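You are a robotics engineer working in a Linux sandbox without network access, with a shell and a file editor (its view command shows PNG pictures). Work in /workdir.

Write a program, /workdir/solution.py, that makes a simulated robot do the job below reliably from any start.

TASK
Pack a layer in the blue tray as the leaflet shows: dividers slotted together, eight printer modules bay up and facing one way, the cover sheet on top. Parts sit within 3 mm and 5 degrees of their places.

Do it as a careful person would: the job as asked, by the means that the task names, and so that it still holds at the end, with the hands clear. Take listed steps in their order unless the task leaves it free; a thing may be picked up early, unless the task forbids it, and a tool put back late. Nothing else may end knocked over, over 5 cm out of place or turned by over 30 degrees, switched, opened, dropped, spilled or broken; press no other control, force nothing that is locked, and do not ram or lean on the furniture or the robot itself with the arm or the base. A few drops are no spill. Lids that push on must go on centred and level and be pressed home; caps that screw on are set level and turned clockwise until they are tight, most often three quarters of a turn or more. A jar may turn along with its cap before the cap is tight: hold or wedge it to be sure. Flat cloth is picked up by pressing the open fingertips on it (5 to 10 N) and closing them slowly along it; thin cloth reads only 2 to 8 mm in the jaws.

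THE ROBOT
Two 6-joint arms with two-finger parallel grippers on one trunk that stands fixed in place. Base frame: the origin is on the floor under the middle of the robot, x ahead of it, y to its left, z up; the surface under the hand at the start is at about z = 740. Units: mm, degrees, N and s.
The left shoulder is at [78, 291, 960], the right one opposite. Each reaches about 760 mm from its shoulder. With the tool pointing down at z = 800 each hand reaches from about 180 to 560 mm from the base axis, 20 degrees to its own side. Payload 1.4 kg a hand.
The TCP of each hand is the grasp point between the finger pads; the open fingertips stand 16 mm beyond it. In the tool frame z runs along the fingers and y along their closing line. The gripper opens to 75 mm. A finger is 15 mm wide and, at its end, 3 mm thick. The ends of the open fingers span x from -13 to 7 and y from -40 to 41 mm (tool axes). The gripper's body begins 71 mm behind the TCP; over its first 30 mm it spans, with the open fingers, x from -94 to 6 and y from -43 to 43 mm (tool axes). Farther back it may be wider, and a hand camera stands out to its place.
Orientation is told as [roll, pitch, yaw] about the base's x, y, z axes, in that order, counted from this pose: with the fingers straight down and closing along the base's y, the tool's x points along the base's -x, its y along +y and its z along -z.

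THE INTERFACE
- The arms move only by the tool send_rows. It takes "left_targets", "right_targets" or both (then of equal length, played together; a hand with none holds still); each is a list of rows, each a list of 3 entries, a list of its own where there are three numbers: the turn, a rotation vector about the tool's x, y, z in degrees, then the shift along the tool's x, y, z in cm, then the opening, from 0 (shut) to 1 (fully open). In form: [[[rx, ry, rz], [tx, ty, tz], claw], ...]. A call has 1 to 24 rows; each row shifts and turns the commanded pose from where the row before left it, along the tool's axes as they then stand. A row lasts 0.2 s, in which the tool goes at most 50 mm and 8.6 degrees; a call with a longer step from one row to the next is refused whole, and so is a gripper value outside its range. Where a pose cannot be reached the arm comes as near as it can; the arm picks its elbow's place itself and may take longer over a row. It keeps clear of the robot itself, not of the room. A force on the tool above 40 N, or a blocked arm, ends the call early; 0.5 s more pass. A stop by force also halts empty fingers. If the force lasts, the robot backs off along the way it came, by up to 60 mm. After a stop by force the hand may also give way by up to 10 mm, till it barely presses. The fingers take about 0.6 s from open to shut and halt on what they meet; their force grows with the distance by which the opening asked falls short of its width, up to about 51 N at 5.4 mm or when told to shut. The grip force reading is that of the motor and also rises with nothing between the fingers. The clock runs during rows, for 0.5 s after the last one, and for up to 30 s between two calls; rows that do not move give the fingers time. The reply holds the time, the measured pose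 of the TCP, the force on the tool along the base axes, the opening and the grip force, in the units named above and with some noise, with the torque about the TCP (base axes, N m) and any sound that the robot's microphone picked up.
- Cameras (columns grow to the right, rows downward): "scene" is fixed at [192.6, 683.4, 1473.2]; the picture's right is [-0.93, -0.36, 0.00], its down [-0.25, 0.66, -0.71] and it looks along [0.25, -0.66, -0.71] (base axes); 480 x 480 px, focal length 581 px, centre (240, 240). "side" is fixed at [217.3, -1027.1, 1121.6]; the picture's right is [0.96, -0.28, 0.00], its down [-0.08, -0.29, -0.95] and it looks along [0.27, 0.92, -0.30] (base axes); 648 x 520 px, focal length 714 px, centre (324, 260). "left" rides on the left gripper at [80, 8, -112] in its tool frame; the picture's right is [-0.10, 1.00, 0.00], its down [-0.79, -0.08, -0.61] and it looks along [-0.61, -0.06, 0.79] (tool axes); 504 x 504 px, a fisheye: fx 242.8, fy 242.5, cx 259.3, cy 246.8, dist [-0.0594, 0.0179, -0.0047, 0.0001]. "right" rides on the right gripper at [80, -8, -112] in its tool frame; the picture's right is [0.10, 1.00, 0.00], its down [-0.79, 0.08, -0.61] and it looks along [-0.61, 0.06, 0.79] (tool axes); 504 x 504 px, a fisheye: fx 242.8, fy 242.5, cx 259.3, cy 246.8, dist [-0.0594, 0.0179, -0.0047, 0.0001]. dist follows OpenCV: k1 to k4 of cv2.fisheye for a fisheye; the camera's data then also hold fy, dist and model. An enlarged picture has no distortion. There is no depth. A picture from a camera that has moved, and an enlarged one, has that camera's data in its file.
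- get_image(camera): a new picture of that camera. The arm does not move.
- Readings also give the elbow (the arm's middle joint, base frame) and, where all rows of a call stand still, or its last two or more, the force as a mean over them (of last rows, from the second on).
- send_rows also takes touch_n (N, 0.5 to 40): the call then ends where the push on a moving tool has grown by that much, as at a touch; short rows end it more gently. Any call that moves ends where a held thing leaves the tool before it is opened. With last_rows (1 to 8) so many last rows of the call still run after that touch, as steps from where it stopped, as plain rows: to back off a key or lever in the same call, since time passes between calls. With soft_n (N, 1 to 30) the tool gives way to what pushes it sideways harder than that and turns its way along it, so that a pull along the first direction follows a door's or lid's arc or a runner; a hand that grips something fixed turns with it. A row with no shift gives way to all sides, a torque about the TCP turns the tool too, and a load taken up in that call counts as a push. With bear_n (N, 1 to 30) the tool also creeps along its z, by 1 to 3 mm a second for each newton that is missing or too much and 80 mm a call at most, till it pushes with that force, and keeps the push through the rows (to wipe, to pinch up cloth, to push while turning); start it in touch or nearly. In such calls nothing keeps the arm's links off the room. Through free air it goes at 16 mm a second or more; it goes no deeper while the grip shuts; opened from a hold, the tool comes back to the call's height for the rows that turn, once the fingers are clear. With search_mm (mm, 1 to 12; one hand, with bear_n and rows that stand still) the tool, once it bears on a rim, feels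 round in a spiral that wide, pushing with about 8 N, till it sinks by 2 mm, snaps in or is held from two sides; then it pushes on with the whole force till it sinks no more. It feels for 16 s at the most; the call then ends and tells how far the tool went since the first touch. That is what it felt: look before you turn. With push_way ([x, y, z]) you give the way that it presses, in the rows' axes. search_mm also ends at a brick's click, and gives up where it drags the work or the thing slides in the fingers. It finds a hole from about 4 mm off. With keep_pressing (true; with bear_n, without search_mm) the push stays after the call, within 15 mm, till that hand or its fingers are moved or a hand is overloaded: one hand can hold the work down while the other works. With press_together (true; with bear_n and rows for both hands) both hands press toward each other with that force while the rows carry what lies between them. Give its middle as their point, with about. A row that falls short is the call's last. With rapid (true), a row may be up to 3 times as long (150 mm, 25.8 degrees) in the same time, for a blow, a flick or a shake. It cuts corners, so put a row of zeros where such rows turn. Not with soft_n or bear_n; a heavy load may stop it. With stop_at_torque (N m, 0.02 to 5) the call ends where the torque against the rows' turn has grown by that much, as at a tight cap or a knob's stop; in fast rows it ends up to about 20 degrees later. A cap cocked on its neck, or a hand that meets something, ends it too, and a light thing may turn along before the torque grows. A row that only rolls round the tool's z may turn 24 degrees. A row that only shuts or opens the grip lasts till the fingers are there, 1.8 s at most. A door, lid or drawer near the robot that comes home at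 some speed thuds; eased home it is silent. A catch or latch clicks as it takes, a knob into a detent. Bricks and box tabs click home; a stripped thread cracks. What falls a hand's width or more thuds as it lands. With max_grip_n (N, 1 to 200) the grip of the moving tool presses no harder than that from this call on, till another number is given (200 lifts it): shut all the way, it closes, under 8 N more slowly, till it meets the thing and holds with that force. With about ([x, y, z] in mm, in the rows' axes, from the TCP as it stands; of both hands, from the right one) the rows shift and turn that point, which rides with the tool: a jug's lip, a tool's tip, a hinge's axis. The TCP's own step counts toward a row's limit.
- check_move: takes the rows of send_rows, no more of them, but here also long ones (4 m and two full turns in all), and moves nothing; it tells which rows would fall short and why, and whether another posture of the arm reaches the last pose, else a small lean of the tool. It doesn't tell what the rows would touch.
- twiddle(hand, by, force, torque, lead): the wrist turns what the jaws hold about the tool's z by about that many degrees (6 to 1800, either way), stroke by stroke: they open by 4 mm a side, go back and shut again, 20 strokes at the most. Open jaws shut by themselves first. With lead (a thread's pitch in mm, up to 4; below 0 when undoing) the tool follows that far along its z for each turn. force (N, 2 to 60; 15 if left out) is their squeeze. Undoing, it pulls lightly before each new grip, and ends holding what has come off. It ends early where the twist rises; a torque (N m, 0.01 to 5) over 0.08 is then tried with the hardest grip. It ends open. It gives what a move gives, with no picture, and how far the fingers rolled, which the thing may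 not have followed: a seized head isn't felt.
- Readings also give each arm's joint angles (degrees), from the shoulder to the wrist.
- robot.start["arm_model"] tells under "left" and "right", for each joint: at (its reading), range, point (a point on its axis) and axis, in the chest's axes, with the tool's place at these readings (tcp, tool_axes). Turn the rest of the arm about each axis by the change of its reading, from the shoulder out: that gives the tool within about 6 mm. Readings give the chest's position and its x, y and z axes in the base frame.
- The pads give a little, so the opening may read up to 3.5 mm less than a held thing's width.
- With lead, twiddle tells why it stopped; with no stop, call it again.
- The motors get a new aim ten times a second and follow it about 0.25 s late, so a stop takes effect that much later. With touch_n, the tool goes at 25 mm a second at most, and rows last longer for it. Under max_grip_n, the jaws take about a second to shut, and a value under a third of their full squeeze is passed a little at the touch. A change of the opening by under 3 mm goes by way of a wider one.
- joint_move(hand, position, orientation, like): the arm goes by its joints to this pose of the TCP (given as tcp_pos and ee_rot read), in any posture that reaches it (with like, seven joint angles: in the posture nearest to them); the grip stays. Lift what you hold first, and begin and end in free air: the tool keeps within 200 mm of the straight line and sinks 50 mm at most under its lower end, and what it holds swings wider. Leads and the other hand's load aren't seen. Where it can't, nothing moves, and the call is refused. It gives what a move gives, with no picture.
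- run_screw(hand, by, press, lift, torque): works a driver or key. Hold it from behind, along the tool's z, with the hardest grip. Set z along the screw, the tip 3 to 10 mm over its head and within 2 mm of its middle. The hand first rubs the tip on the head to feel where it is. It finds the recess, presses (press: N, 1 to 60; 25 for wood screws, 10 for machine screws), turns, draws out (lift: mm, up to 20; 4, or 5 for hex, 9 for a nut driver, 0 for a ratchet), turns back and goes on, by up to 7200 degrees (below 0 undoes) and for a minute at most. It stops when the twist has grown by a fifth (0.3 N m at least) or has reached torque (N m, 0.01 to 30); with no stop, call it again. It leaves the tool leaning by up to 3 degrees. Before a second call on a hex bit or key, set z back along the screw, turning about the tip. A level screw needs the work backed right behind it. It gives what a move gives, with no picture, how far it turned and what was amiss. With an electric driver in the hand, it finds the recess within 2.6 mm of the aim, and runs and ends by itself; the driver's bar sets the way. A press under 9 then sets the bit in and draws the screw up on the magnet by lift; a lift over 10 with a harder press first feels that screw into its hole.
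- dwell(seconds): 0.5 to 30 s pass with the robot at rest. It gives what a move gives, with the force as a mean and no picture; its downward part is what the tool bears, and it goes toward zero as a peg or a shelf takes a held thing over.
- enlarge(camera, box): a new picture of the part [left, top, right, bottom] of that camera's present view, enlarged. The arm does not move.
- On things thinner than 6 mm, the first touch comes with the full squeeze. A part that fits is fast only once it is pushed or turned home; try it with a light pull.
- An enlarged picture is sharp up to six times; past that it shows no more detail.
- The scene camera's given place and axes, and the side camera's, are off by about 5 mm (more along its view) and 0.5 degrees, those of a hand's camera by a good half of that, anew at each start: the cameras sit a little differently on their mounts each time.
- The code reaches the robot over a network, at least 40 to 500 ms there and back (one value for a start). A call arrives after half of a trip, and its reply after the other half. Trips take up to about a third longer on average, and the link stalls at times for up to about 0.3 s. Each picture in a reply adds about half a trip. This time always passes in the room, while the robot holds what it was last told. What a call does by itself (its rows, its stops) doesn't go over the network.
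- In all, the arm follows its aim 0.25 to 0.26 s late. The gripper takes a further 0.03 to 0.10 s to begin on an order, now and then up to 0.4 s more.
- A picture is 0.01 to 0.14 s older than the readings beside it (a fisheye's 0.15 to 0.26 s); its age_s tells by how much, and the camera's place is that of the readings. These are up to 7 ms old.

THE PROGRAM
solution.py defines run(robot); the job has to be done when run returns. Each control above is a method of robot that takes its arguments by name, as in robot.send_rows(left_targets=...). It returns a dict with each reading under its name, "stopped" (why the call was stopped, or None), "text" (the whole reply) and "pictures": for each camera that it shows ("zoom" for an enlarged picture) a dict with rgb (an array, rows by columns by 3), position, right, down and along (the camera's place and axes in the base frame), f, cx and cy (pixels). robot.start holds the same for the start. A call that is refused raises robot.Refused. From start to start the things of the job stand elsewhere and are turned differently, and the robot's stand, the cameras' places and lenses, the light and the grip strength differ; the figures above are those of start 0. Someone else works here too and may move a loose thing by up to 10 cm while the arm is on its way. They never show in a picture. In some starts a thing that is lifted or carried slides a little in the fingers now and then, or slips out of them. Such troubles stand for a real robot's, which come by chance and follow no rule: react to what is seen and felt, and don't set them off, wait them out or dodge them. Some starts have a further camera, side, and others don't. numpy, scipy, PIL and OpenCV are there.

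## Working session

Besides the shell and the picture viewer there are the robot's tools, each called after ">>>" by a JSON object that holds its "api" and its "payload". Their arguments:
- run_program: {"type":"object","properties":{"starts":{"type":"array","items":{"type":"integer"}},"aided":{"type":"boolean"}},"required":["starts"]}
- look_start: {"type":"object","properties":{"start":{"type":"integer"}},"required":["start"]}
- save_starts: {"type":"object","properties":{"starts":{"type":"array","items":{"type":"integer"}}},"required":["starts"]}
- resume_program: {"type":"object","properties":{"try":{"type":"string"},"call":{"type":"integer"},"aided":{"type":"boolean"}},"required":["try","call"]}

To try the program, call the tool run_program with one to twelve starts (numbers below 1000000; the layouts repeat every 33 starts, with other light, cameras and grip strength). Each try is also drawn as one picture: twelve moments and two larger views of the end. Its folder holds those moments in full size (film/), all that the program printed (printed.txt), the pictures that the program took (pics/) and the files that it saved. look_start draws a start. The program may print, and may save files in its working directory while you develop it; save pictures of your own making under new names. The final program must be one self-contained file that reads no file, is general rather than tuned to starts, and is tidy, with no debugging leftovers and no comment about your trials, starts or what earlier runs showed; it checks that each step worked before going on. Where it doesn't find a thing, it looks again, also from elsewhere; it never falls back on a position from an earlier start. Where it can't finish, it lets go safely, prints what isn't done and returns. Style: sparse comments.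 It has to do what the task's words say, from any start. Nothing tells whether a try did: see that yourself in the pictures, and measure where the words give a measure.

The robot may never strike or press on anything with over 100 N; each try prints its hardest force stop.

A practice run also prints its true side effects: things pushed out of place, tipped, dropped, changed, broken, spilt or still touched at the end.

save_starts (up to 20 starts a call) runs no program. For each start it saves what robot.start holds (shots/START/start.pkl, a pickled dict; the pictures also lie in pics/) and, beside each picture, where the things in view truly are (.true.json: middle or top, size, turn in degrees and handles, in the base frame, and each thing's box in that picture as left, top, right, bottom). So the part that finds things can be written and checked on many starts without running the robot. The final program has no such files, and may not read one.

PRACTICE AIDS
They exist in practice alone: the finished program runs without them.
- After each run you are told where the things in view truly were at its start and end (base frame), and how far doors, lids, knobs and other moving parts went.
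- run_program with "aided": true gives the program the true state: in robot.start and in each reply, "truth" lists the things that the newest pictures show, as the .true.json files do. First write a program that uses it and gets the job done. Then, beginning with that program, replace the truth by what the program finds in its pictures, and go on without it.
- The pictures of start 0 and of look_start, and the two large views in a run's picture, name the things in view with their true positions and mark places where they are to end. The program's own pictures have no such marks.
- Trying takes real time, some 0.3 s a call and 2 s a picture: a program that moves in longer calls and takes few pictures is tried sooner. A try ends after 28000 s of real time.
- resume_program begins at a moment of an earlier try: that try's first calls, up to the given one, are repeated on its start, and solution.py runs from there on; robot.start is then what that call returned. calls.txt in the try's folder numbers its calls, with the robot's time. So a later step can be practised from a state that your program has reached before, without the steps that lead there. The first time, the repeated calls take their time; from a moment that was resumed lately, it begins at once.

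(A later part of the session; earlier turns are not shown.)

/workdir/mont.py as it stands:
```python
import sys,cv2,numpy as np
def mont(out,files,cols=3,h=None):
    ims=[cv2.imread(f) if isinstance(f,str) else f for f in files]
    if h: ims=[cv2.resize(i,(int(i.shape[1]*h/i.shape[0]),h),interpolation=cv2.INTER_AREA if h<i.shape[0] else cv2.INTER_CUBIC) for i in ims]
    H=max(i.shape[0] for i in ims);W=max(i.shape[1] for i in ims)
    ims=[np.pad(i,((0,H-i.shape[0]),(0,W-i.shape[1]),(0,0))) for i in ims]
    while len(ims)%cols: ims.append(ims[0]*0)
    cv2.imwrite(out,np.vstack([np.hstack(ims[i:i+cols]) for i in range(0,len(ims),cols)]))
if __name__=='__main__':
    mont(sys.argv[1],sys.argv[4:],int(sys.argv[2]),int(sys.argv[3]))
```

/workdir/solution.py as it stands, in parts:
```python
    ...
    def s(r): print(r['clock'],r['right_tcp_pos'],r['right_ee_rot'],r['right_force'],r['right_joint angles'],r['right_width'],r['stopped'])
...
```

View /workdir/m.png

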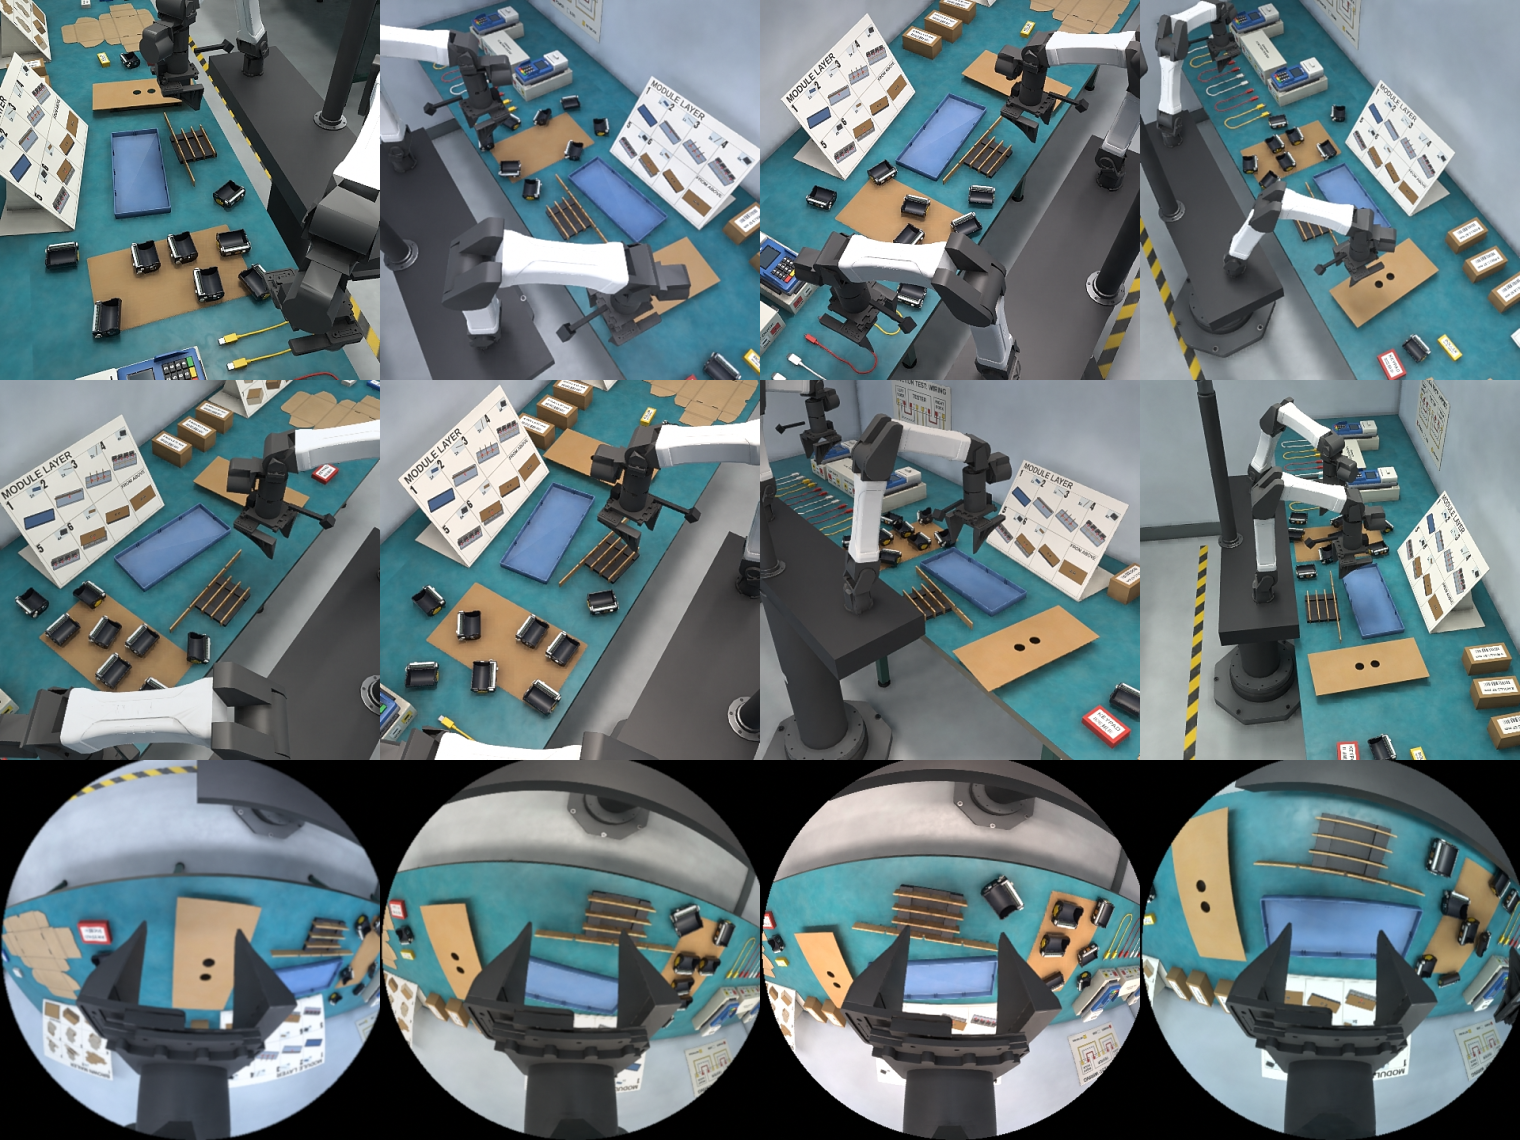

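>>> {"api": "run_program", "payload": {"starts": [0]}}

```text
start 0: the program ran to its end; ended at 44 s after 47 calls; force stops 0; side effects: none; picture: runs/004_start0/film.png
truly, at the start (base frame, mm): blue layer tray middle [477.0, -142.0, 751.0], turned 96.0 degrees; long divider middle [355.0, -94.0, 756.0], turned -85.0 degrees; short divider middle [325.0, -96.0, 756.0], turned -85.0 degrees; short divider middle [296.0, -99.0, 756.0], turned -85.0 degrees; short divider middle [266.0, -101.0, 756.0], turned -85.0 degrees; finished printer module middle [241.0, 207.0, 760.0], turned 35.0 degrees; finished printer module middle [273.0, 86.0, 760.0], turned 97.0 degrees; finished printer module middle [348.0, 255.0, 759.0], turned 116.0 degrees; finished printer module middle [451.0, 100.0, 759.0], turned -11.0 degrees; finished printer module middle [455.0, 236.0, 759.0], turned -94.0 degrees; finished printer module middle [488.0, 339.0, 756.0], turned 4.0 degrees; finished printer module middle [607.0, 341.0, 756.0], turned 75.0 degrees; finished printer module middle [733.0, 141.0, 756.0], turned 114.0 degrees; cover sheet middle [374.0, -471.0, 776.0], turned 7.0 degrees; divider rack middle [310.0, -97.0, 746.0], turned -85.0 degrees; feed card middle [410.0, 185.0, 741.0], turned -90.0 degrees
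truly, at the end (base frame, mm): blue layer tray middle [477.0, -142.0, 751.0], turned 96.0 degrees; long divider middle [355.0, -94.0, 756.0], turned -85.0 degrees; short divider middle [325.0, -96.0, 756.0], turned -85.0 degrees; short divider middle [296.0, -99.0, 756.0], turned -85.0 degrees; short divider middle [266.0, -101.0, 756.0], turned -85.0 degrees; finished printer module middle [241.0, 207.0, 760.0], turned 35.0 degrees; finished printer module middle [273.0, 86.0, 760.0], turned 97.0 degrees; finished printer module middle [348.0, 255.0, 759.0], turned 116.0 degrees; finished printer module middle [451.0, 100.0, 759.0], turned -11.0 degrees; finished printer module middle [455.0, 236.0, 759.0], turned -94.0 degrees; finished printer module middle [488.0, 339.0, 756.0], turned 4.0 degrees; finished printer module middle [607.0, 341.0, 756.0], turned 75.0 degrees; finished printer module middle [733.0, 141.0, 756.0], turned 114.0 degrees; cover sheet middle [374.0, -471.0, 776.0], turned 7.0 degrees; divider rack middle [310.0, -97.0, 746.0], turned -85.0 degrees; feed card middle [410.0, 185.0, 741.0], turned -90.0 degrees
28.6, 0.0, 70.2, 81.5, 89.5, 24.4] 75.1 None
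29.3 [376.3, -134.8, 973.4] [0.4, 0.5, 0.0] [2.7, 2.2, 0.4] [24.4, 28.6, 0.0, 70.3, 81.4, 89.5, 24.4] 75.1 None
30.2 [376.2, -134.8, 972.4] [0.4, 0.5, 0.0] [8.4, 5.4, 3.5] [24.4, 28.5, 0.0, 70.6, 81.2, 89.5, 24.4] 75.1 None
31.2 [375.8, -135.1, 971.9] [0.3, 0.6, 0.0] [3.9, 2.3, 1.9] [24.4, 28.5, 0.0, 70.7, 81.2, 89.5, 24.4] 75.1 None
32.1 [375.7, -135.0, 970.6] [0.3, 0.7, 0.0] [4.5, 2.1, 1.9] [24.4, 28.5, 0.0, 71.0, 80.9, 89.5, 24.4] 75.1 None
33.1 [375.5, -135.3, 969.1] [0.3, 0.7, 0.0] [4.1, 3.3, 1.3] [24.4, 28.5, 0.0, 71.5, 80.6, 89.5, 24.4] 75.1 None
34.0 [375.5, -135.4, 969.0] [0.3, 0.7, 0.0] [3.5, 2.1, 2.2] [24.4, 28.5, 0.0, 71.5, 80.6, 89.5, 24.4] 75.1 None
35.0 [376.2, -135.0, 968.3] [0.3, 0.5, 0.0] [5.7, 4.2, 3.1] [24.4, 28.5, 0.0, 71.7, 80.2, 89.5, 24.4] 75.1 None
35.9 [376.0, -135.0, 968.3] [0.3, 0.5, 0.0] [3.0, 2.7, 1.4] [24.4, 28.5, 0.0, 71.6, 80.2, 89.5, 24.4] 75.1 None
36.9 [376.0, -135.1, 968.4] [0.3, 0.6, 0.0] [2.7, 1.7, 0.7] [24.4, 28.5, 0.0, 71.6, 80.3, 89.5, 24.4] 75.1 None
37.9 [376.0, -135.2, 968.4] [0.3, 0.6, 0.0] [0.8, 1.2, -0.7] [24.4, 28.5, 0.0, 71.6, 80.3, 89.5, 24.4] 75.1 None
38.8 [375.9, -135.2, 968.6] [0.3, 0.6, 0.0] [1.2, 0.5, -1.9] [24.4, 28.5, 0.0, 71.6, 80.3, 89.5, 24.4] 75.1 None
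39.7 [375.8, -135.3, 968.8] [0.3, 0.6, 0.0] [-1.7, 0.3, -2.6] [24.4, 28.5, 0.0, 71.6, 80.4, 89.5, 24.4] 75.1 None
40.7 [376.6, -135.1, 969.7] [0.4, 0.4, 0.0] [-0.3, 0.5, -2.2] [24.4, 28.5, 0.0, 71.3, 80.5, 89.5, 24.4] 75.1 None
41.6 [376.7, -135.0, 969.8] [0.4, 0.4, 0.0] [-0.1, 0.2, -2.5] [24.4, 28.4, 0.0, 71.3, 80.4, 89.5, 24.4] 75.1 None
42.6 [376.8, -135.0, 970.8] [0.4, 0.3, -0.1] [-1.3, 0.0, -1.9] [24.3, 28.4, 0.0, 71.1, 80.6, 89.5, 24.4] 75.1 None
1.7574622631072998 taken dict_keys(['stopped', 'text', 'taken', 'pictures'])
1.562859296798706 1.54 times; it has an f, cx and cy of its own {'position': array([ 296.6, -143.8, 1082.3]), 'right': array([-0.096 ,  0.9954,  0.0073]), 'down': array([0.7903, 0.0718, 0.6086]), 'along': array([ 0.6052,  0.0643, -0.7935]), 'f': 374.9, 'cx': 263.0, 'cy': 230.5, 'age_s': 0.165}
{'stopped': None, 'text': 'right hand would fall short: row 1 (row 1: joint 4 at its end (1 is at the shoulder); short by 256.0 mm and 0.0 degrees; no clear posture reaches the last pose from here)', 'right hand would fall short': 'row 1 (row 1: joint 4 at its end (1 is at the shoulder); short by 256.0 mm and 0.0 degrees; no clear posture reaches the last pose from here)', 'pictures': {}}
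```

```bash
cd /workdir; cat runs/004_start0/printed.txt | head -62; ls runs/004_start0/pics
```

```text
/workdir/runs/004_start0 ['Refused', 'start']
-- dict_keys(['right_targets']) 1.26 []
clock: 1.5
left_tcp_pos: [295.3, 161.3, 1021.3]
left_ee_rot: [0.4, -0.7, -0.1]
left_force: [1.0, 0.2, 0.1]
left_wrist_torque: [-0.04, 0.0, -0.01]
left_width: 75.1
left_grasp_force: 0.0
left_joint angles: [26.8, 9.0, 0.0, 85.3, 85.2, 90.7, 26.6]
left_elbow: [117.0, 272.3, 1221.3]
right_tcp_pos: [384.7, -135.6, 980.4]
right_ee_rot: [1.0, -1.1, -0.1]
right_force: [-8.7, -2.3, -4.3]
right_wrist_torque: [0.02, -0.07, -0.04]
right_width: 75.1
right_grasp_force: 0.1
right_joint angles: [23.8, 28.8, 0.0, 68.1, 81.7, 89.5, 24.0]
right_elbow: [195.3, -238.5, 1192.5]
right joints allow a turn about the tool's z of: [90.0, -150.0]
chest position: [0.0, 0.1, 960.0]
chest axes: [[1.0, 0.0, 0.0], [0.0, 1.0, 0.0], [0.0, 0.0, 1.0]]
dict_keys(['stopped', 'text', 'clock', 'left_tcp_pos', 'left_ee_rot', 'left_force', 'left_wrist_torque', 'left_width', 'left_grasp_force', 'left_joint angles', 'left_elbow', 'right_tcp_pos', 'right_ee_rot', 'right_force', 'right_wrist_torque', 'right_width', 'right_grasp_force', 'right_joint angles', 'right_elbow', "right joints allow a turn about the tool's z of", 'chest position', 'chest axes', 'pictures'])
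2.5 [385.0, -135.5, 980.5] [1.1, -1.2, -0.2] [-4.2, -1.1, -2.2] [23.8, 28.8, 0.0, 68.1, 81.6, 89.5, 24.0] 75.1 None
3.4 [385.1, -135.5, 980.5] [1.1, -1.2, -0.2] [-5.1, -1.2, -2.4] [23.8, 28.8, 0.0, 68.0, 81.6, 89.5, 24.0] 75.1 None
4.4 [385.1, -135.5, 980.5] [1.1, -1.2, -0.2] [-5.4, -2.3, -2.2] [23.8, 28.8, 0.0, 68.0, 81.6, 89.5, 24.0] 75.1 None
5.3 [385.3, -135.1, 980.4] [1.1, -1.3, -0.2] [0.8, 0.8, 0.3] [23.8, 28.8, 0.0, 68.1, 81.5, 89.5, 24.0] 75.1 None
6.3 [385.2, -135.3, 980.3] [1.1, -1.2, -0.2] [-2.1, -0.8, -1.6] [23.8, 28.8, 0.0, 68.0, 81.6, 89.5, 24.0] 75.1 None
7.2 [385.1, -135.0, 980.3] [1.1, -1.2, -0.1] [-0.4, 0.0, 0.5] [23.9, 28.8, 0.0, 68.1, 81.6, 89.5, 24.0] 75.1 None
8.2 [384.7, -134.9, 980.0] [1.1, -1.1, -0.1] [1.1, 0.9, 0.6] [23.9, 28.8, 0.0, 68.2, 81.5, 89.5, 24.0] 75.1 None
9.1 [382.0, -136.6, 977.1] [0.7, -0.4, -0.1] [-1.7, -1.6, -1.7] [23.8, 28.8, 0.0, 69.0, 81.6, 89.5, 24.0] 75.1 None
10.2 [381.2, -135.9, 976.6] [0.7, -0.3, 0.0] [7.8, 3.6, 2.3] [24.0, 28.7, 0.0, 69.2, 81.5, 89.5, 24.0] 75.1 None
11.1 [379.4, -136.0, 975.2] [0.6, 0.0, 0.1] [7.9, 3.7, 3.4] [24.1, 28.7, 0.0, 69.6, 81.5, 89.5, 24.0] 75.1 None
12.1 [379.4, -136.4, 975.1] [0.5, 0.1, 0.0] [3.5, 2.3, 1.5] [24.0, 28.7, 0.0, 69.6, 81.5, 89.5, 24.0] 75.1 None
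13.0 [379.3, -136.4, 975.1] [0.5, 0.1, 0.0] [4.3, 2.3, 1.2] [24.0, 28.7, 0.0, 69.6, 81.5, 89.5, 24.0] 75.1 None
14.0 [379.1, -135.8, 975.1] [0.5, 0.1, 0.1] [4.0, 1.5, 2.0] [24.1, 28.7, 0.0, 69.6, 81.5, 89.5, 24.0] 75.1 None
14.9 [378.6, -135.2, 974.9] [0.5, 0.1, 0.2] [2.8, 1.1, 1.0] [24.2, 28.7, 0.0, 69.7, 81.5, 89.5, 24.0] 75.1 None
15.8 [378.3, -134.6, 975.1] [0.5, 0.1, 0.3] [0.8, -0.2, 0.1] [24.3, 28.7, 0.0, 69.6, 81.5, 89.5, 24.1] 75.1 None
16.8 [378.0, -133.9, 975.1] [0.5, 0.1, 0.3] [0.9, -0.3, -0.4] [24.5, 28.7, 0.0, 69.6, 81.5, 89.5, 24.1] 75.1 None
17.8 [377.7, -133.4, 975.1] [0.5, 0.1, 0.4] [-0.6, -1.0, -1.2] [24.5, 28.7, 0.0, 69.6, 81.6, 89.5, 24.2] 75.1 None
18.7 [377.2, -131.7, 975.3] [0.5, 0.1, 0.4] [-1.7, -0.5, -1.1] [24.8, 28.7, 0.0, 69.6, 81.6, 89.5, 24.4] 75.1 None
19.7 [376.9, -131.0, 975.3] [0.5, 0.1, 0.4] [-0.6, -1.0, -1.0] [24.9, 28.7, 0.0, 69.6, 81.6, 89.5, 24.5] 75.1 None
20.6 [377.0, -131.2, 975.3] [0.5, 0.1, 0.4] [-0.3, -1.0, -1.0] [24.9, 28.7, 0.0, 69.6, 81.6, 89.5, 24.5] 75.1 None
21.6 [377.0, -131.2, 975.3] [0.5, 0.1, 0.4] [0.0, -1.0, -1.6] [24.9, 28.7, 0.0, 69.6, 81.6, 89.5, 24.5] 75.1 None
22.5 [377.1, -131.7, 975.4] [0.6, 0.1, 0.3] [2.1, 0.5, 0.8] [24.8, 28.7, 0.0, 69.6, 81.5, 89.5, 24.5] 75.1 None
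23.5 [377.7, -132.8, 975.4] [0.6, 0.0, 0.2] [1.8, 0.6, 0.7] [24.6, 28.7, 0.0, 69.6, 81.5, 89.5, 24.4] 75.1 None
24.4 [377.7, -132.7, 975.5] [0.6, 0.0, 0.2] [3.7, 1.6, 1.5] [24.6, 28.7, 0.0, 69.6, 81.5, 89.5, 24.5] 75.1 None
25.4 [377.8, -133.0, 975.5] [0.6, 0.0, 0.2] [3.7, 2.2, 1.8] [24.6, 28.7, 0.0, 69.6, 81.5, 89.5, 24.4] 75.1 None
26.3 [378.0, -133.3, 975.5] [0.6, 0.0, 0.1] [3.3, 1.8, 1.3] [24.5, 28.7, 0.0, 69.6, 81.5, 89.5, 24.4] 75.1 None
27.3 [377.3, -133.9, 975.0] [0.5, 0.2, 0.0] [4.9, 3.4, 2.8] [24.5, 28.6, 0.0, 69.9, 81.5, 89.5, 24.4] 75.1 None
28.3 [376.2, -134.8, 973.3] [0.3, 0.5, 0.0] [-0.8, 0.8, -1.2] [24.4, 28.6, 0.0, 70.2, 81.5, 89.5, 24.4] 75.1 None
29.3 [376.3, -134.8, 973.4] [0.4, 0.5, 0.0] [2.7, 2.2, 0.4] [24.4, 28.6, 0.0, 70.3, 81.4, 89.5, 24.4] 75.1 None
30.2 [376.2, -134.8, 972.4] [0.4, 0.5, 0.0] [8.4, 5.4, 3.5] [24.4, 28.5, 0.0, 70.6, 81.2, 89.5, 24.4] 75.1 None
31.2 [375.8, -135.1, 971.9] [0.3, 0.6, 0.0] [3.9, 2.3, 1.9] [24.4, 28.5, 0.0, 70.7, 81.2, 89.5, 24.4] 75.1 None
32.1 [375.7, -135.0, 970.6] [0.3, 0.7, 0.0] [4.5, 2.1, 1.9] [24.4, 28.5, 0.0, 71.0, 80.9, 89.5, 24.4] 75.1 None
33.1 [375.5, -135.3, 969.1] [0.3, 0.7, 0.0] [4.1, 3.3, 1.3] [24.4, 28.5, 0.0, 71.5, 80.6, 89.5, 24.4] 75.1 None
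34.0 [375.5, -135.4, 969.0] [0.3, 0.7, 0.0] [3.5, 2.1, 2.2] [24.4, 28.5, 0.0, 71.5, 80.6, 89.5, 24.4] 75.1 None
35.0 [376.2, -135.0, 968.3] [0.3, 0.5, 0.0] [5.7, 4.2, 3.1] [24.4, 28.5, 0.0, 71.7, 80.2, 89.5, 24.4] 75.1 None
35.9 [376.0, -135.0, 968.3] [0.3, 0.5, 0.0] [3.0, 2.7, 1.4] [24.4, 28.5, 0.0, 71.6, 80.2, 89.5, 24.4] 75.1 None
36.9 [376.0, -135.1, 968.4] [0.3, 0.6, 0.0] [2.7, 1.7, 0.7] [24.4, 28.5, 0.0, 71.6, 80.3, 89.5, 24.4] 75.1 None
37.9 [376.0, -135.2, 968.4] [0.3, 0.6, 0.0] [0.8, 1.2, -0.7] [24.4, 28.5, 0.0, 71.6, 80.3, 89.5, 24.4] 75.1 None
38.8 [375.9, -135.2, 968.6] [0.3, 0.6, 0.0] [1.2, 0.5, -1.9] [24.4, 28.5, 0.0, 71.6, 80.3, 89.5, 24.4] 75.1 None
000_left.json
000_left.png
000_right.json
000_right.png
000_scene.json
000_scene.png
000_side.json
000_side.png
052_right.json
052_right.png
053_zoom.json
053_zoom.png
```

```bash
mkdir -p /workdir/dev; cd /workdir; cat > dev/base0.py <<'E'
import numpy as np, pickle, time
from scipy.spatial.transform import Rotation as Rot
R0=np.diag([-1.,1,-1])
def rot(rpy): return Rot.from_euler('xyz',rpy,degrees=True).as_matrix()@R0
def pose(p,rpy):
    T=np.eye(4);T[:3,:3]=rot(rpy);T[:3,3]=p;return T
class A:
    def __init__(s,robot,side):
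        s.r=robot;s.side=side;s.last=robot.start;s.cmd=s.meas();s.grip=1;s.log=[]
    def meas(s): return pose(s.last[s.side+'_tcp_pos'],s.last[s.side+'_ee_rot'])
    def rows(s,T0,T1,step=35,ang=7,n=None):
        rv=Rot.from_matrix(T0[:3,:3].T@T1[:3,:3]).as_rotvec()
        d=T1[:3,3]-T0[:3,3]
        n=n or max(1,int(np.ceil(max(np.linalg.norm(d)/step,np.degrees(np.linalg.norm(rv))/ang))))
        out=[]
        for i in range(n):
            R=T0[:3,:3]@Rot.from_rotvec(rv*i/n).as_matrix()
            out.append([np.degrees(rv/n).tolist(),(R.T@d/n/10).tolist(),s.grip])
        return out
    def send(s,rows,**k):
        for i in range(0,len(rows),24):
            s.last=s.r.send_rows(**{s.side+'_targets':rows[i:i+24]},**k)
            if s.last['stopped']: print('STOP',s.last['stopped']);break
    def go(s,p,rpy,**k):
        T=pose(p,rpy);s.send(s.rows(s.cmd,T,**k)+[[[0,0,0],[0,0,0],s.grip]]);s.cmd=T
        print('go',p,rpy,'->',*[s.last[s.side+k] for k in('_tcp_pos','_ee_rot','_joint angles','_force','_width')])
    def pic(s,box=None,tag=''):
        r=s.r.enlarge(camera=s.side,box=box) if box else s.r.get_image(camera=s.side)
        p=r['pictures']['zoom' if box else s.side]
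        s.log.append(dict(pic=p,box=box,tag=tag,read={k:v for k,v in s.last.items() if k!='pictures'},cmd=s.cmd.copy(),truth=r.get('truth')))
        return p
    def save(s): pickle.dump(s.log,open(s.side+'_log.pkl','wb'))
E
cp dev/base0.py solution.py; cat >> solution.py <<'E'
def run(robot):
    R=A(robot,'right');L=A(robot,'left')
    R.go([470,-142,900],[0,0,0]);R.pic();R.pic([100,60,400,360])
    R.go([470,-142,830],[0,0,0]);R.pic();R.pic([130,80,390,340]);R.pic([215,205,305,295]);R.pic([215,80,305,170])
    R.go([470,-260,800],[0,0,0]);R.pic();R.pic([130,80,390,340])
    R.go([470,-260,850],[0,0,0])
    R.go([470,-260,850],[0,0,-84]);R.pic();R.pic([130,80,390,340]);R.pic([215,180,305,270])
    R.go([470,-260,790],[0,0,-84]);R.pic();R.pic([130,80,390,340]);R.pic([215,180,305,270])
    R.go([470,-260,850],[0,0,-84])
    R.go([310,-100,850],[0,0,0]);R.pic();R.pic([130,80,390,340])
    R.go([330,-100,810],[0,25,0]);R.pic();R.pic([130,80,390,340])
    R.go([330,-100,830],[0,-25,0]);R.pic();R.pic([130,80,390,340])
    R.go([374,-471,860],[0,0,0]);R.pic();R.pic([130,80,390,340])
    R.grip=0;R.go([374,-471,860],[0,0,0],n=3);R.pic();R.pic([190,170,330,310])
    L.go([455,236,850],[0,0,0]);L.pic();L.pic([130,80,390,340]);L.pic([200,130,320,250])
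    R.save();L.save()
E
```

```text
(no output)
```

>>> {"api": "run_program", "payload": {"starts": [0]}}

```text
start 0: the program ran to its end; ended at 38 s after 40 calls; force stops 0; side effects: none; picture: runs/005_start0/film.png
truly, at the start (base frame, mm): blue layer tray middle [477.0, -142.0, 751.0], turned 96.0 degrees; long divider middle [355.0, -94.0, 756.0], turned -85.0 degrees; short divider middle [325.0, -96.0, 756.0], turned -85.0 degrees; short divider middle [296.0, -99.0, 756.0], turned -85.0 degrees; short divider middle [266.0, -101.0, 756.0], turned -85.0 degrees; finished printer module middle [241.0, 207.0, 760.0], turned 35.0 degrees; finished printer module middle [273.0, 86.0, 760.0], turned 97.0 degrees; finished printer module middle [348.0, 255.0, 759.0], turned 116.0 degrees; finished printer module middle [451.0, 100.0, 759.0], turned -11.0 degrees; finished printer module middle [455.0, 236.0, 759.0], turned -94.0 degrees; finished printer module middle [488.0, 339.0, 756.0], turned 4.0 degrees; finished printer module middle [607.0, 341.0, 756.0], turned 75.0 degrees; finished printer module middle [733.0, 141.0, 756.0], turned 114.0 degrees; cover sheet middle [374.0, -471.0, 776.0], turned 7.0 degrees; divider rack middle [310.0, -97.0, 746.0], turned -85.0 degrees; feed card middle [410.0, 185.0, 741.0], turned -90.0 degrees
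truly, at the end (base frame, mm): blue layer tray middle [477.0, -142.0, 751.0], turned 96.0 degrees; long divider middle [355.0, -94.0, 756.0], turned -85.0 degrees; short divider middle [325.0, -96.0, 756.0], turned -85.0 degrees; short divider middle [296.0, -99.0, 756.0], turned -85.0 degrees; short divider middle [266.0, -101.0, 756.0], turned -85.0 degrees; finished printer module middle [241.0, 207.0, 760.0], turned 35.0 degrees; finished printer module middle [273.0, 86.0, 760.0], turned 97.0 degrees; finished printer module middle [348.0, 255.0, 759.0], turned 116.0 degrees; finished printer module middle [451.0, 100.0, 759.0], turned -11.0 degrees; finished printer module middle [455.0, 236.0, 759.0], turned -94.0 degrees; finished printer module middle [488.0, 339.0, 756.0], turned 4.0 degrees; finished printer module middle [607.0, 341.0, 756.0], turned 75.0 degrees; finished printer module middle [733.0, 141.0, 756.0], turned 114.0 degrees; cover sheet middle [374.0, -471.0, 776.0], turned 7.0 degrees; sheet rest middle [374.0, -471.0, 757.0], turned 7.0 degrees; feed card middle [410.0, 185.0, 741.0], turned -90.0 degrees
go [470, -142, 900] [0, 0, 0] -> [470.5, -138.5, 904.1] [0.6, -0.8, -0.2] [19.5, 51.6, 0.0, 47.4, 80.1, 89.7, 19.7] [-13.7, -3.2, -3.3] 75.1
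go [470, -142, 830] [0, 0, 0] -> [472.1, -138.6, 838.7] [0.5, -0.8, -0.2] [19.4, 52.8, 0.0, 60.1, 66.1, 89.8, 19.6] [1.1, -0.1, 1.7] 75.1
go [470, -260, 800] [0, 0, 0] -> [467.0, -259.3, 794.7] [-0.2, 1.1, -0.3] [5.2, 50.5, 0.0, 75.2, 55.5, 90.1, 5.5] [5.7, 0.3, -0.5] 75.1
go [470, -260, 850] [0, 0, 0] -> [467.2, -259.5, 840.7] [-0.1, 0.8, -0.3] [5.1, 46.6, 0.0, 71.2, 63.1, 90.1, 5.4] [0.4, 0.8, -1.4] 75.1
go [470, -260, 850] [0, 0, -84] -> [467.7, -257.8, 845.0] [-1.4, 0.0, -83.3] [-0.2, 37.5, 0.0, 85.7, 58.1, 90.1, 83.1] [8.1, -0.2, 0.5] 75.1
go [470, -260, 790] [0, 0, -84] -> [472.2, -257.8, 797.5] [0.5, -0.2, -83.4] [-0.2, 41.2, 0.0, 91.2, 47.2, 90.1, 83.2] [-0.8, 0.4, 1.3] 75.1
go [470, -260, 850] [0, 0, -84] -> [468.8, -258.6, 842.1] [-0.6, 0.0, -83.5] [-0.3, 37.3, 0.0, 86.8, 56.5, 90.1, 83.2] [0.9, 1.4, -2.9] 75.1
go [310, -100, 850] [0, 0, 0] -> [308.5, -100.7, 846.8] [-0.2, 1.2, -0.5] [34.0, 25.2, 0.0, 105.0, 50.8, 89.5, 34.5] [2.6, 1.5, -0.3] 75.1
go [330, -100, 810] [0, 25, 0] -> [330.0, -99.5, 811.2] [0.0, 23.8, -0.3] [27.9, 51.6, 0.0, 77.8, 71.8, 79.0, 26.1] [-8.7, -3.9, 0.3] 75.1
go [330, -100, 830] [0, -25, 0] -> [327.9, -101.0, 826.7] [-0.5, -24.1, 0.6] [39.8, 14.3, 0.0, 125.7, 21.2, 105.3, 36.7] [0.7, -2.0, -0.6] 75.1
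go [374, -471, 860] [0, 0, 0] -> [374.8, -468.0, 861.7] [0.0, -0.9, -0.2] [-25.3, 30.8, 0.0, 92.5, 56.0, 89.6, -25.1] [-4.2, 2.4, -0.5] 75.1
go [374, -471, 860] [0, 0, 0] -> [376.1, -468.6, 861.1] [0.1, -0.6, -0.1] [-25.3, 31.3, 0.0, 91.8, 56.3, 89.7, -25.2] [0.2, 1.6, 0.0] 0.0
go [455, 236, 850] [0, 0, 0] -> [451.4, 237.0, 853.1] [0.6, 0.2, 0.2] [8.4, 42.0, 0.0, 76.3, 62.0, 90.6, 8.6] [-5.5, -0.2, 0.5] 75.1
```

```bash
cd /workdir; P=runs/005_start0/pics; ls $P/*.png | xargs -n1 basename | tr '\n' ' '; F=($(ls $P/*.png | tail -n +5)); python3 mont.py m.png 3 0 ${F[@]:1:9}; python3 mont.py m2.png 3 0 ${F[11]} ${F[12]} ${F[13]} ${F[15]} ${F[17]} ${F[19]} ${F[21]} ${F[22]} ${F[23]}  ${F[24]} ${F[25]} ${F[26]}
```

```text
000_left.png 000_right.png 000_scene.png 000_side.png 002_right.png 003_zoom.png 005_right.png 006_zoom.png 007_zoom.png 009_zoom.png 011_right.png 012_zoom.png 016_right.png 017_zoom.png 018_zoom.png 020_right.png 021_zoom.png 022_zoom.png 026_right.png 027_zoom.png 029_right.png 030_zoom.png 033_right.png 034_zoom.png 036_right.png 037_zoom.png 040_right.png 041_zoom.png 043_left.png 044_zoom.png 045_zoom.png 
```

View /workdir/m.png

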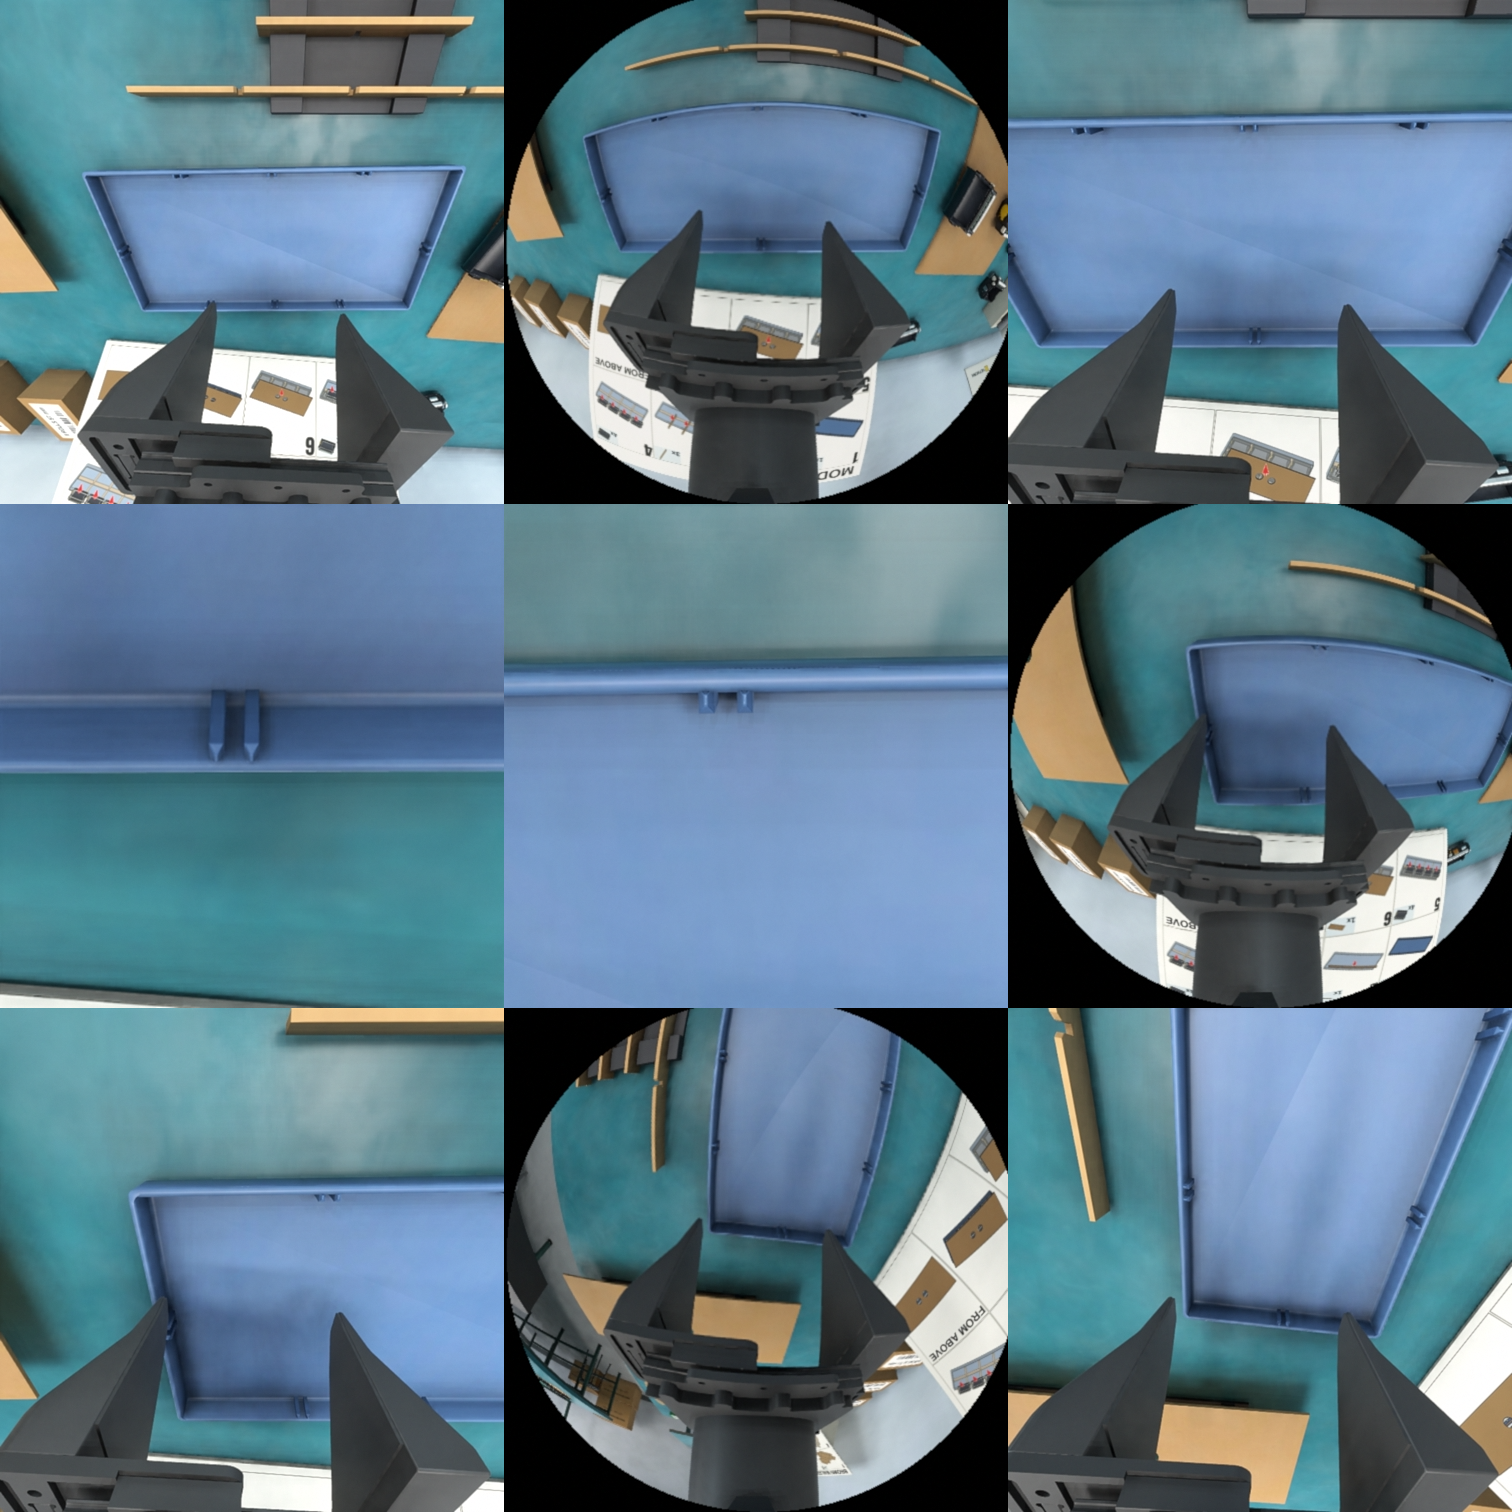

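View /workdir/m2.png

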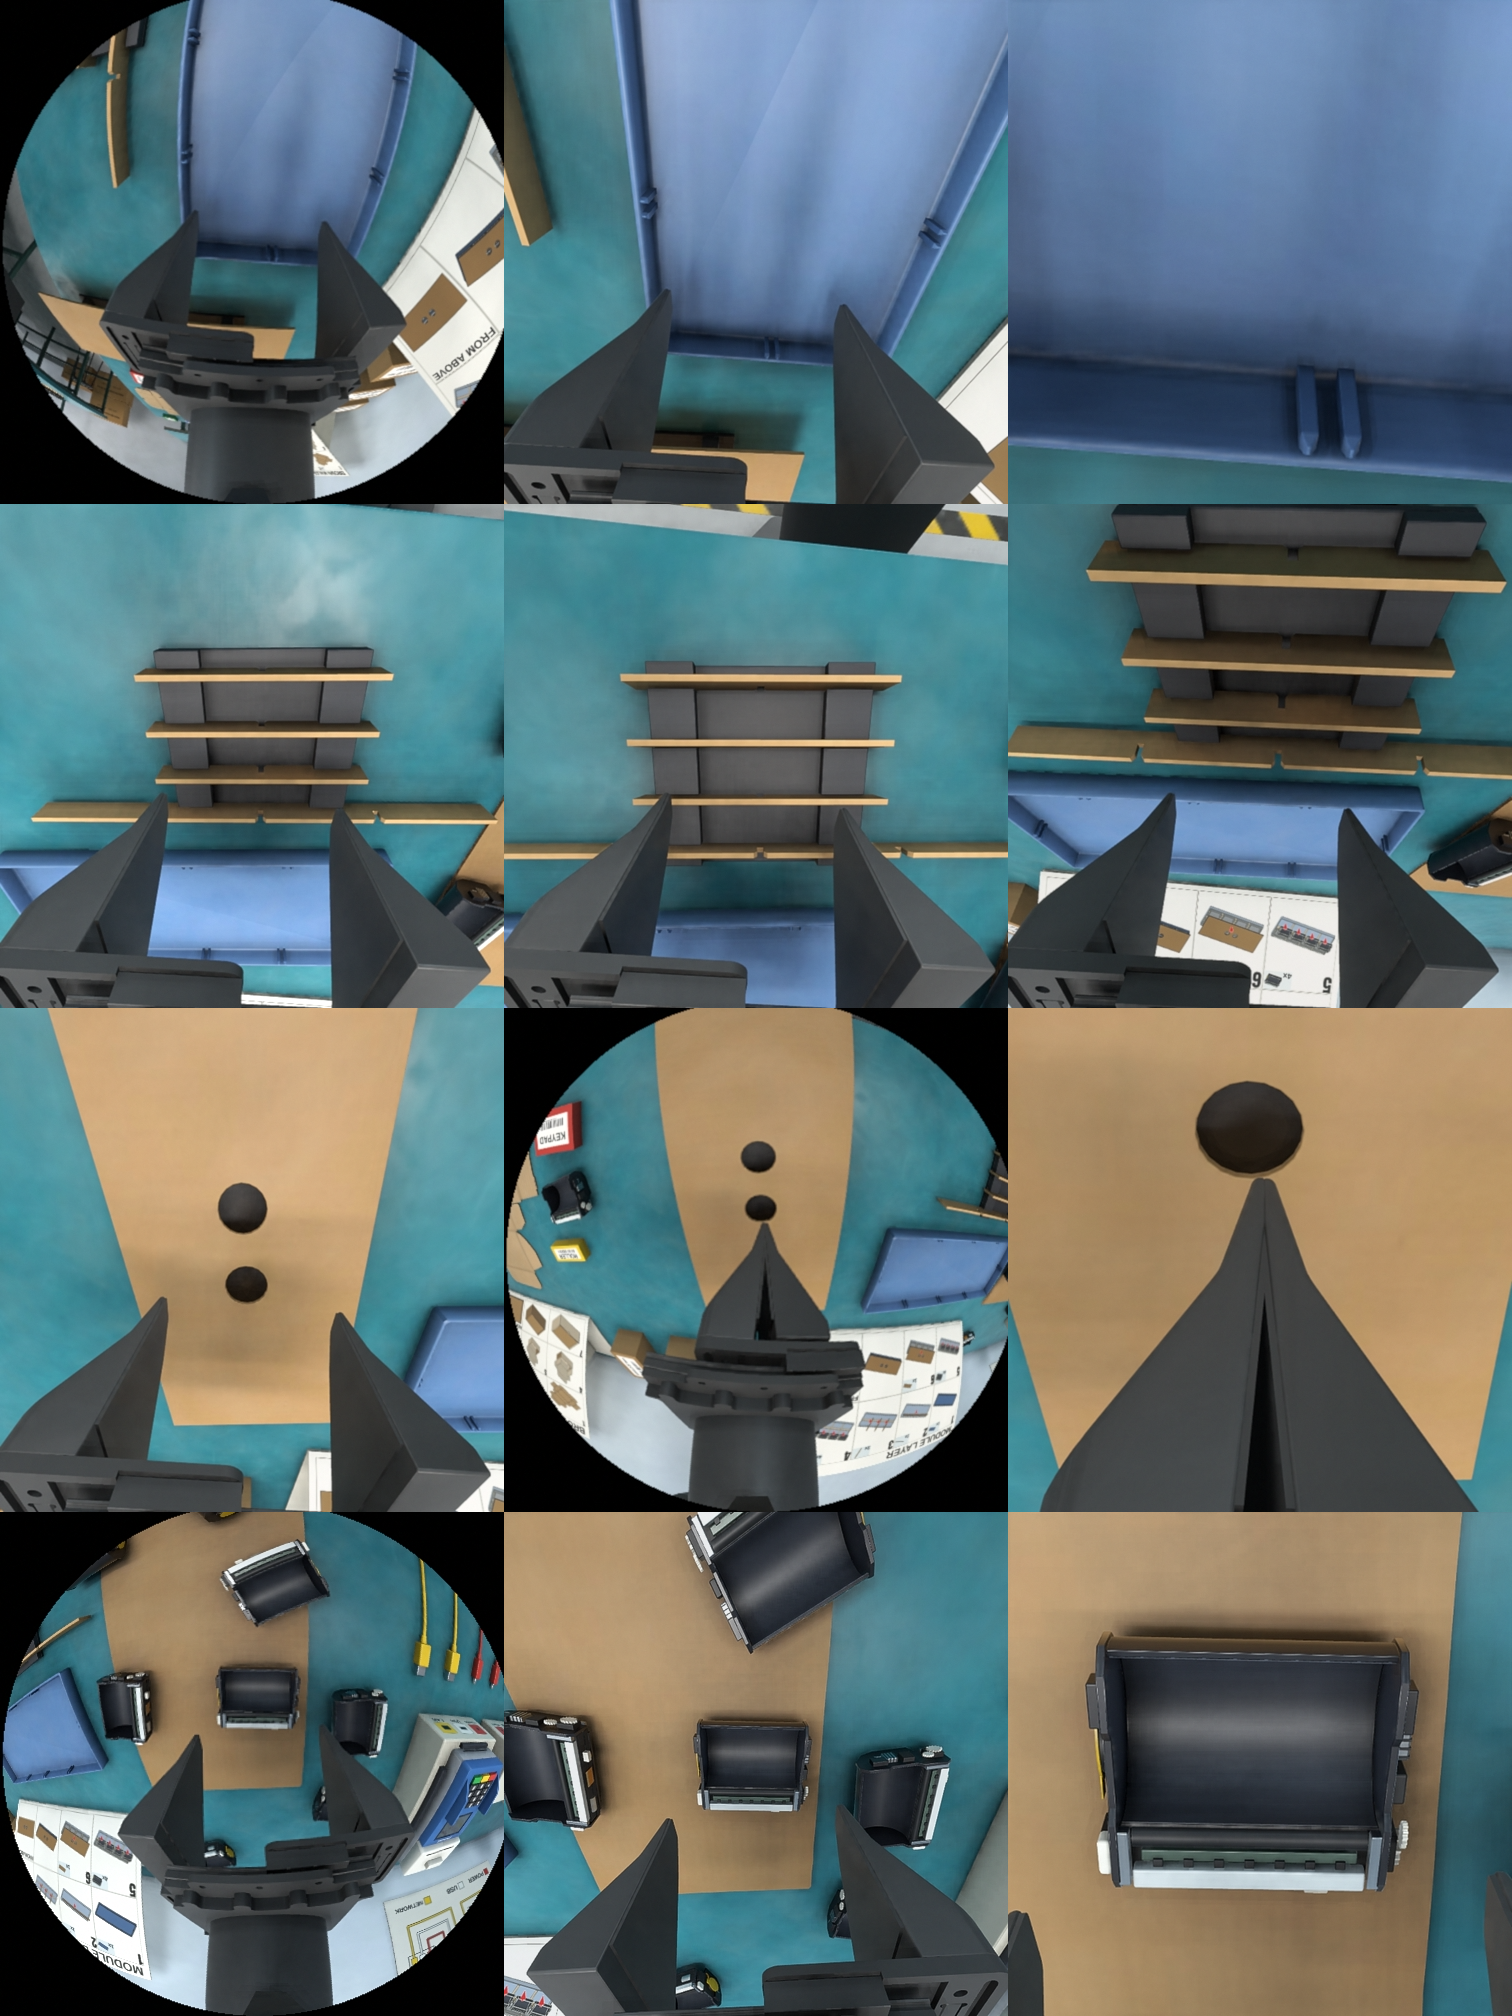

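```bash
cd /workdir; cat > dev/k0.py <<'E'
import pickle,numpy as np
from scipy.spatial.transform import Rotation as Rot
np.set_printoptions(precision=3,suppress=True,linewidth=160)
for s in (0,1,9):
  st=pickle.load(open(f'shots/{s}/start.pkl','rb'))
  for side in('left','right'):
    m=st['arm_model'][side]
    P=np.array(m['point']);A=np.array(m['axis']);at=np.array(m['at'])
    T=np.eye(4);T[:3,:3]=np.array(m['tool_axes']).T;T[:3,3]=m['tcp']
    # move to reference posture
    ref=np.array([0,0,0,90,90,90,0.])
    G=np.eye(4);pts=[];axs=[]
    for j in range(7):
        if j==2: continue
        pts.append(G[:3,:3]@P[j]+G[:3,3]);axs.append(G[:3,:3]@A[j])
        R=Rot.from_rotvec(A[j]/np.linalg.norm(A[j])*np.radians(ref[j]-at[j])).as_matrix()
        H=np.eye(4);H[:3,:3]=R;H[:3,3]=P[j]-R@P[j];G=G@H
    if s<2: print(s,side);print(np.c_[pts,axs]);print((G@T)[:3])
    else: print((G@T)[:3])
E
python3 dev/k0.py
```

```text
0 left
[[ 60.    300.    -40.9     0.      0.     -1.   ]
 [ 79.946 299.996   0.      0.      1.      0.   ]
 [ 80.052 299.952 264.06    0.      1.      0.   ]
 [324.967 299.942 324.023   0.      1.      0.   ]
 [364.509 300.024 250.038   1.     -0.     -0.   ]
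 [324.988 299.941 214.719   0.      0.      1.   ]]
[[ -1.      0.     -0.    280.972]
 [  0.      1.     -0.    299.982]
 [  0.     -0.     -1.     83.714]]
0 right
[[  60.    -300.     -40.9      0.       0.       1.   ]
 [  79.97  -299.934    0.       0.       1.       0.   ]
 [  80.031 -300.009  264.052    0.       1.       0.   ]
 [ 325.074 -299.978  324.022    0.       1.       0.   ]
 [ 364.522 -299.954  249.941   -1.       0.       0.   ]
 [ 324.982 -299.988  214.713   -0.       0.      -1.   ]]
[[  -1.      -0.      -0.     280.953]
 [  -0.       1.       0.    -300.005]
 [   0.      -0.      -1.      83.644]]
1 left
[[ 60.    300.    -40.9     0.      0.     -1.   ]
 [ 80.039 299.995   0.     -0.      1.      0.   ]
 [ 80.002 299.963 263.963  -0.      1.     -0.   ]
 [325.034 299.958 323.974  -0.      1.     -0.   ]
 [364.495 299.978 250.031   1.     -0.      0.   ]
 [325.032 300.01  214.659  -0.      0.      1.   ]]
[[ -1.      0.      0.    280.996]
 [  0.      1.     -0.    300.   ]
 [ -0.      0.     -1.     83.656]]
1 right
[[  60.    -300.     -40.9      0.       0.       1.   ]
 [  80.03  -299.993    0.      -0.       1.       0.   ]
 [  80.004 -299.926  263.997   -0.       1.       0.   ]
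 [ 325.051 -299.927  323.994   -0.       1.      -0.   ]
 [ 364.505 -299.913  249.967   -1.      -0.       0.   ]
 [ 325.047 -299.999  214.689   -0.      -0.      -1.   ]]
[[  -1.      -0.      -0.     281.009]
 [  -0.       1.      -0.    -299.963]
 [  -0.       0.      -1.      83.663]]
[[ -1.      0.     -0.    281.017]
 [  0.      1.      0.    300.015]
 [  0.      0.     -1.     83.727]]
[[  -1.       0.       0.     280.985]
 [  -0.       1.       0.    -299.98 ]
 [  -0.       0.      -1.      83.774]]
```

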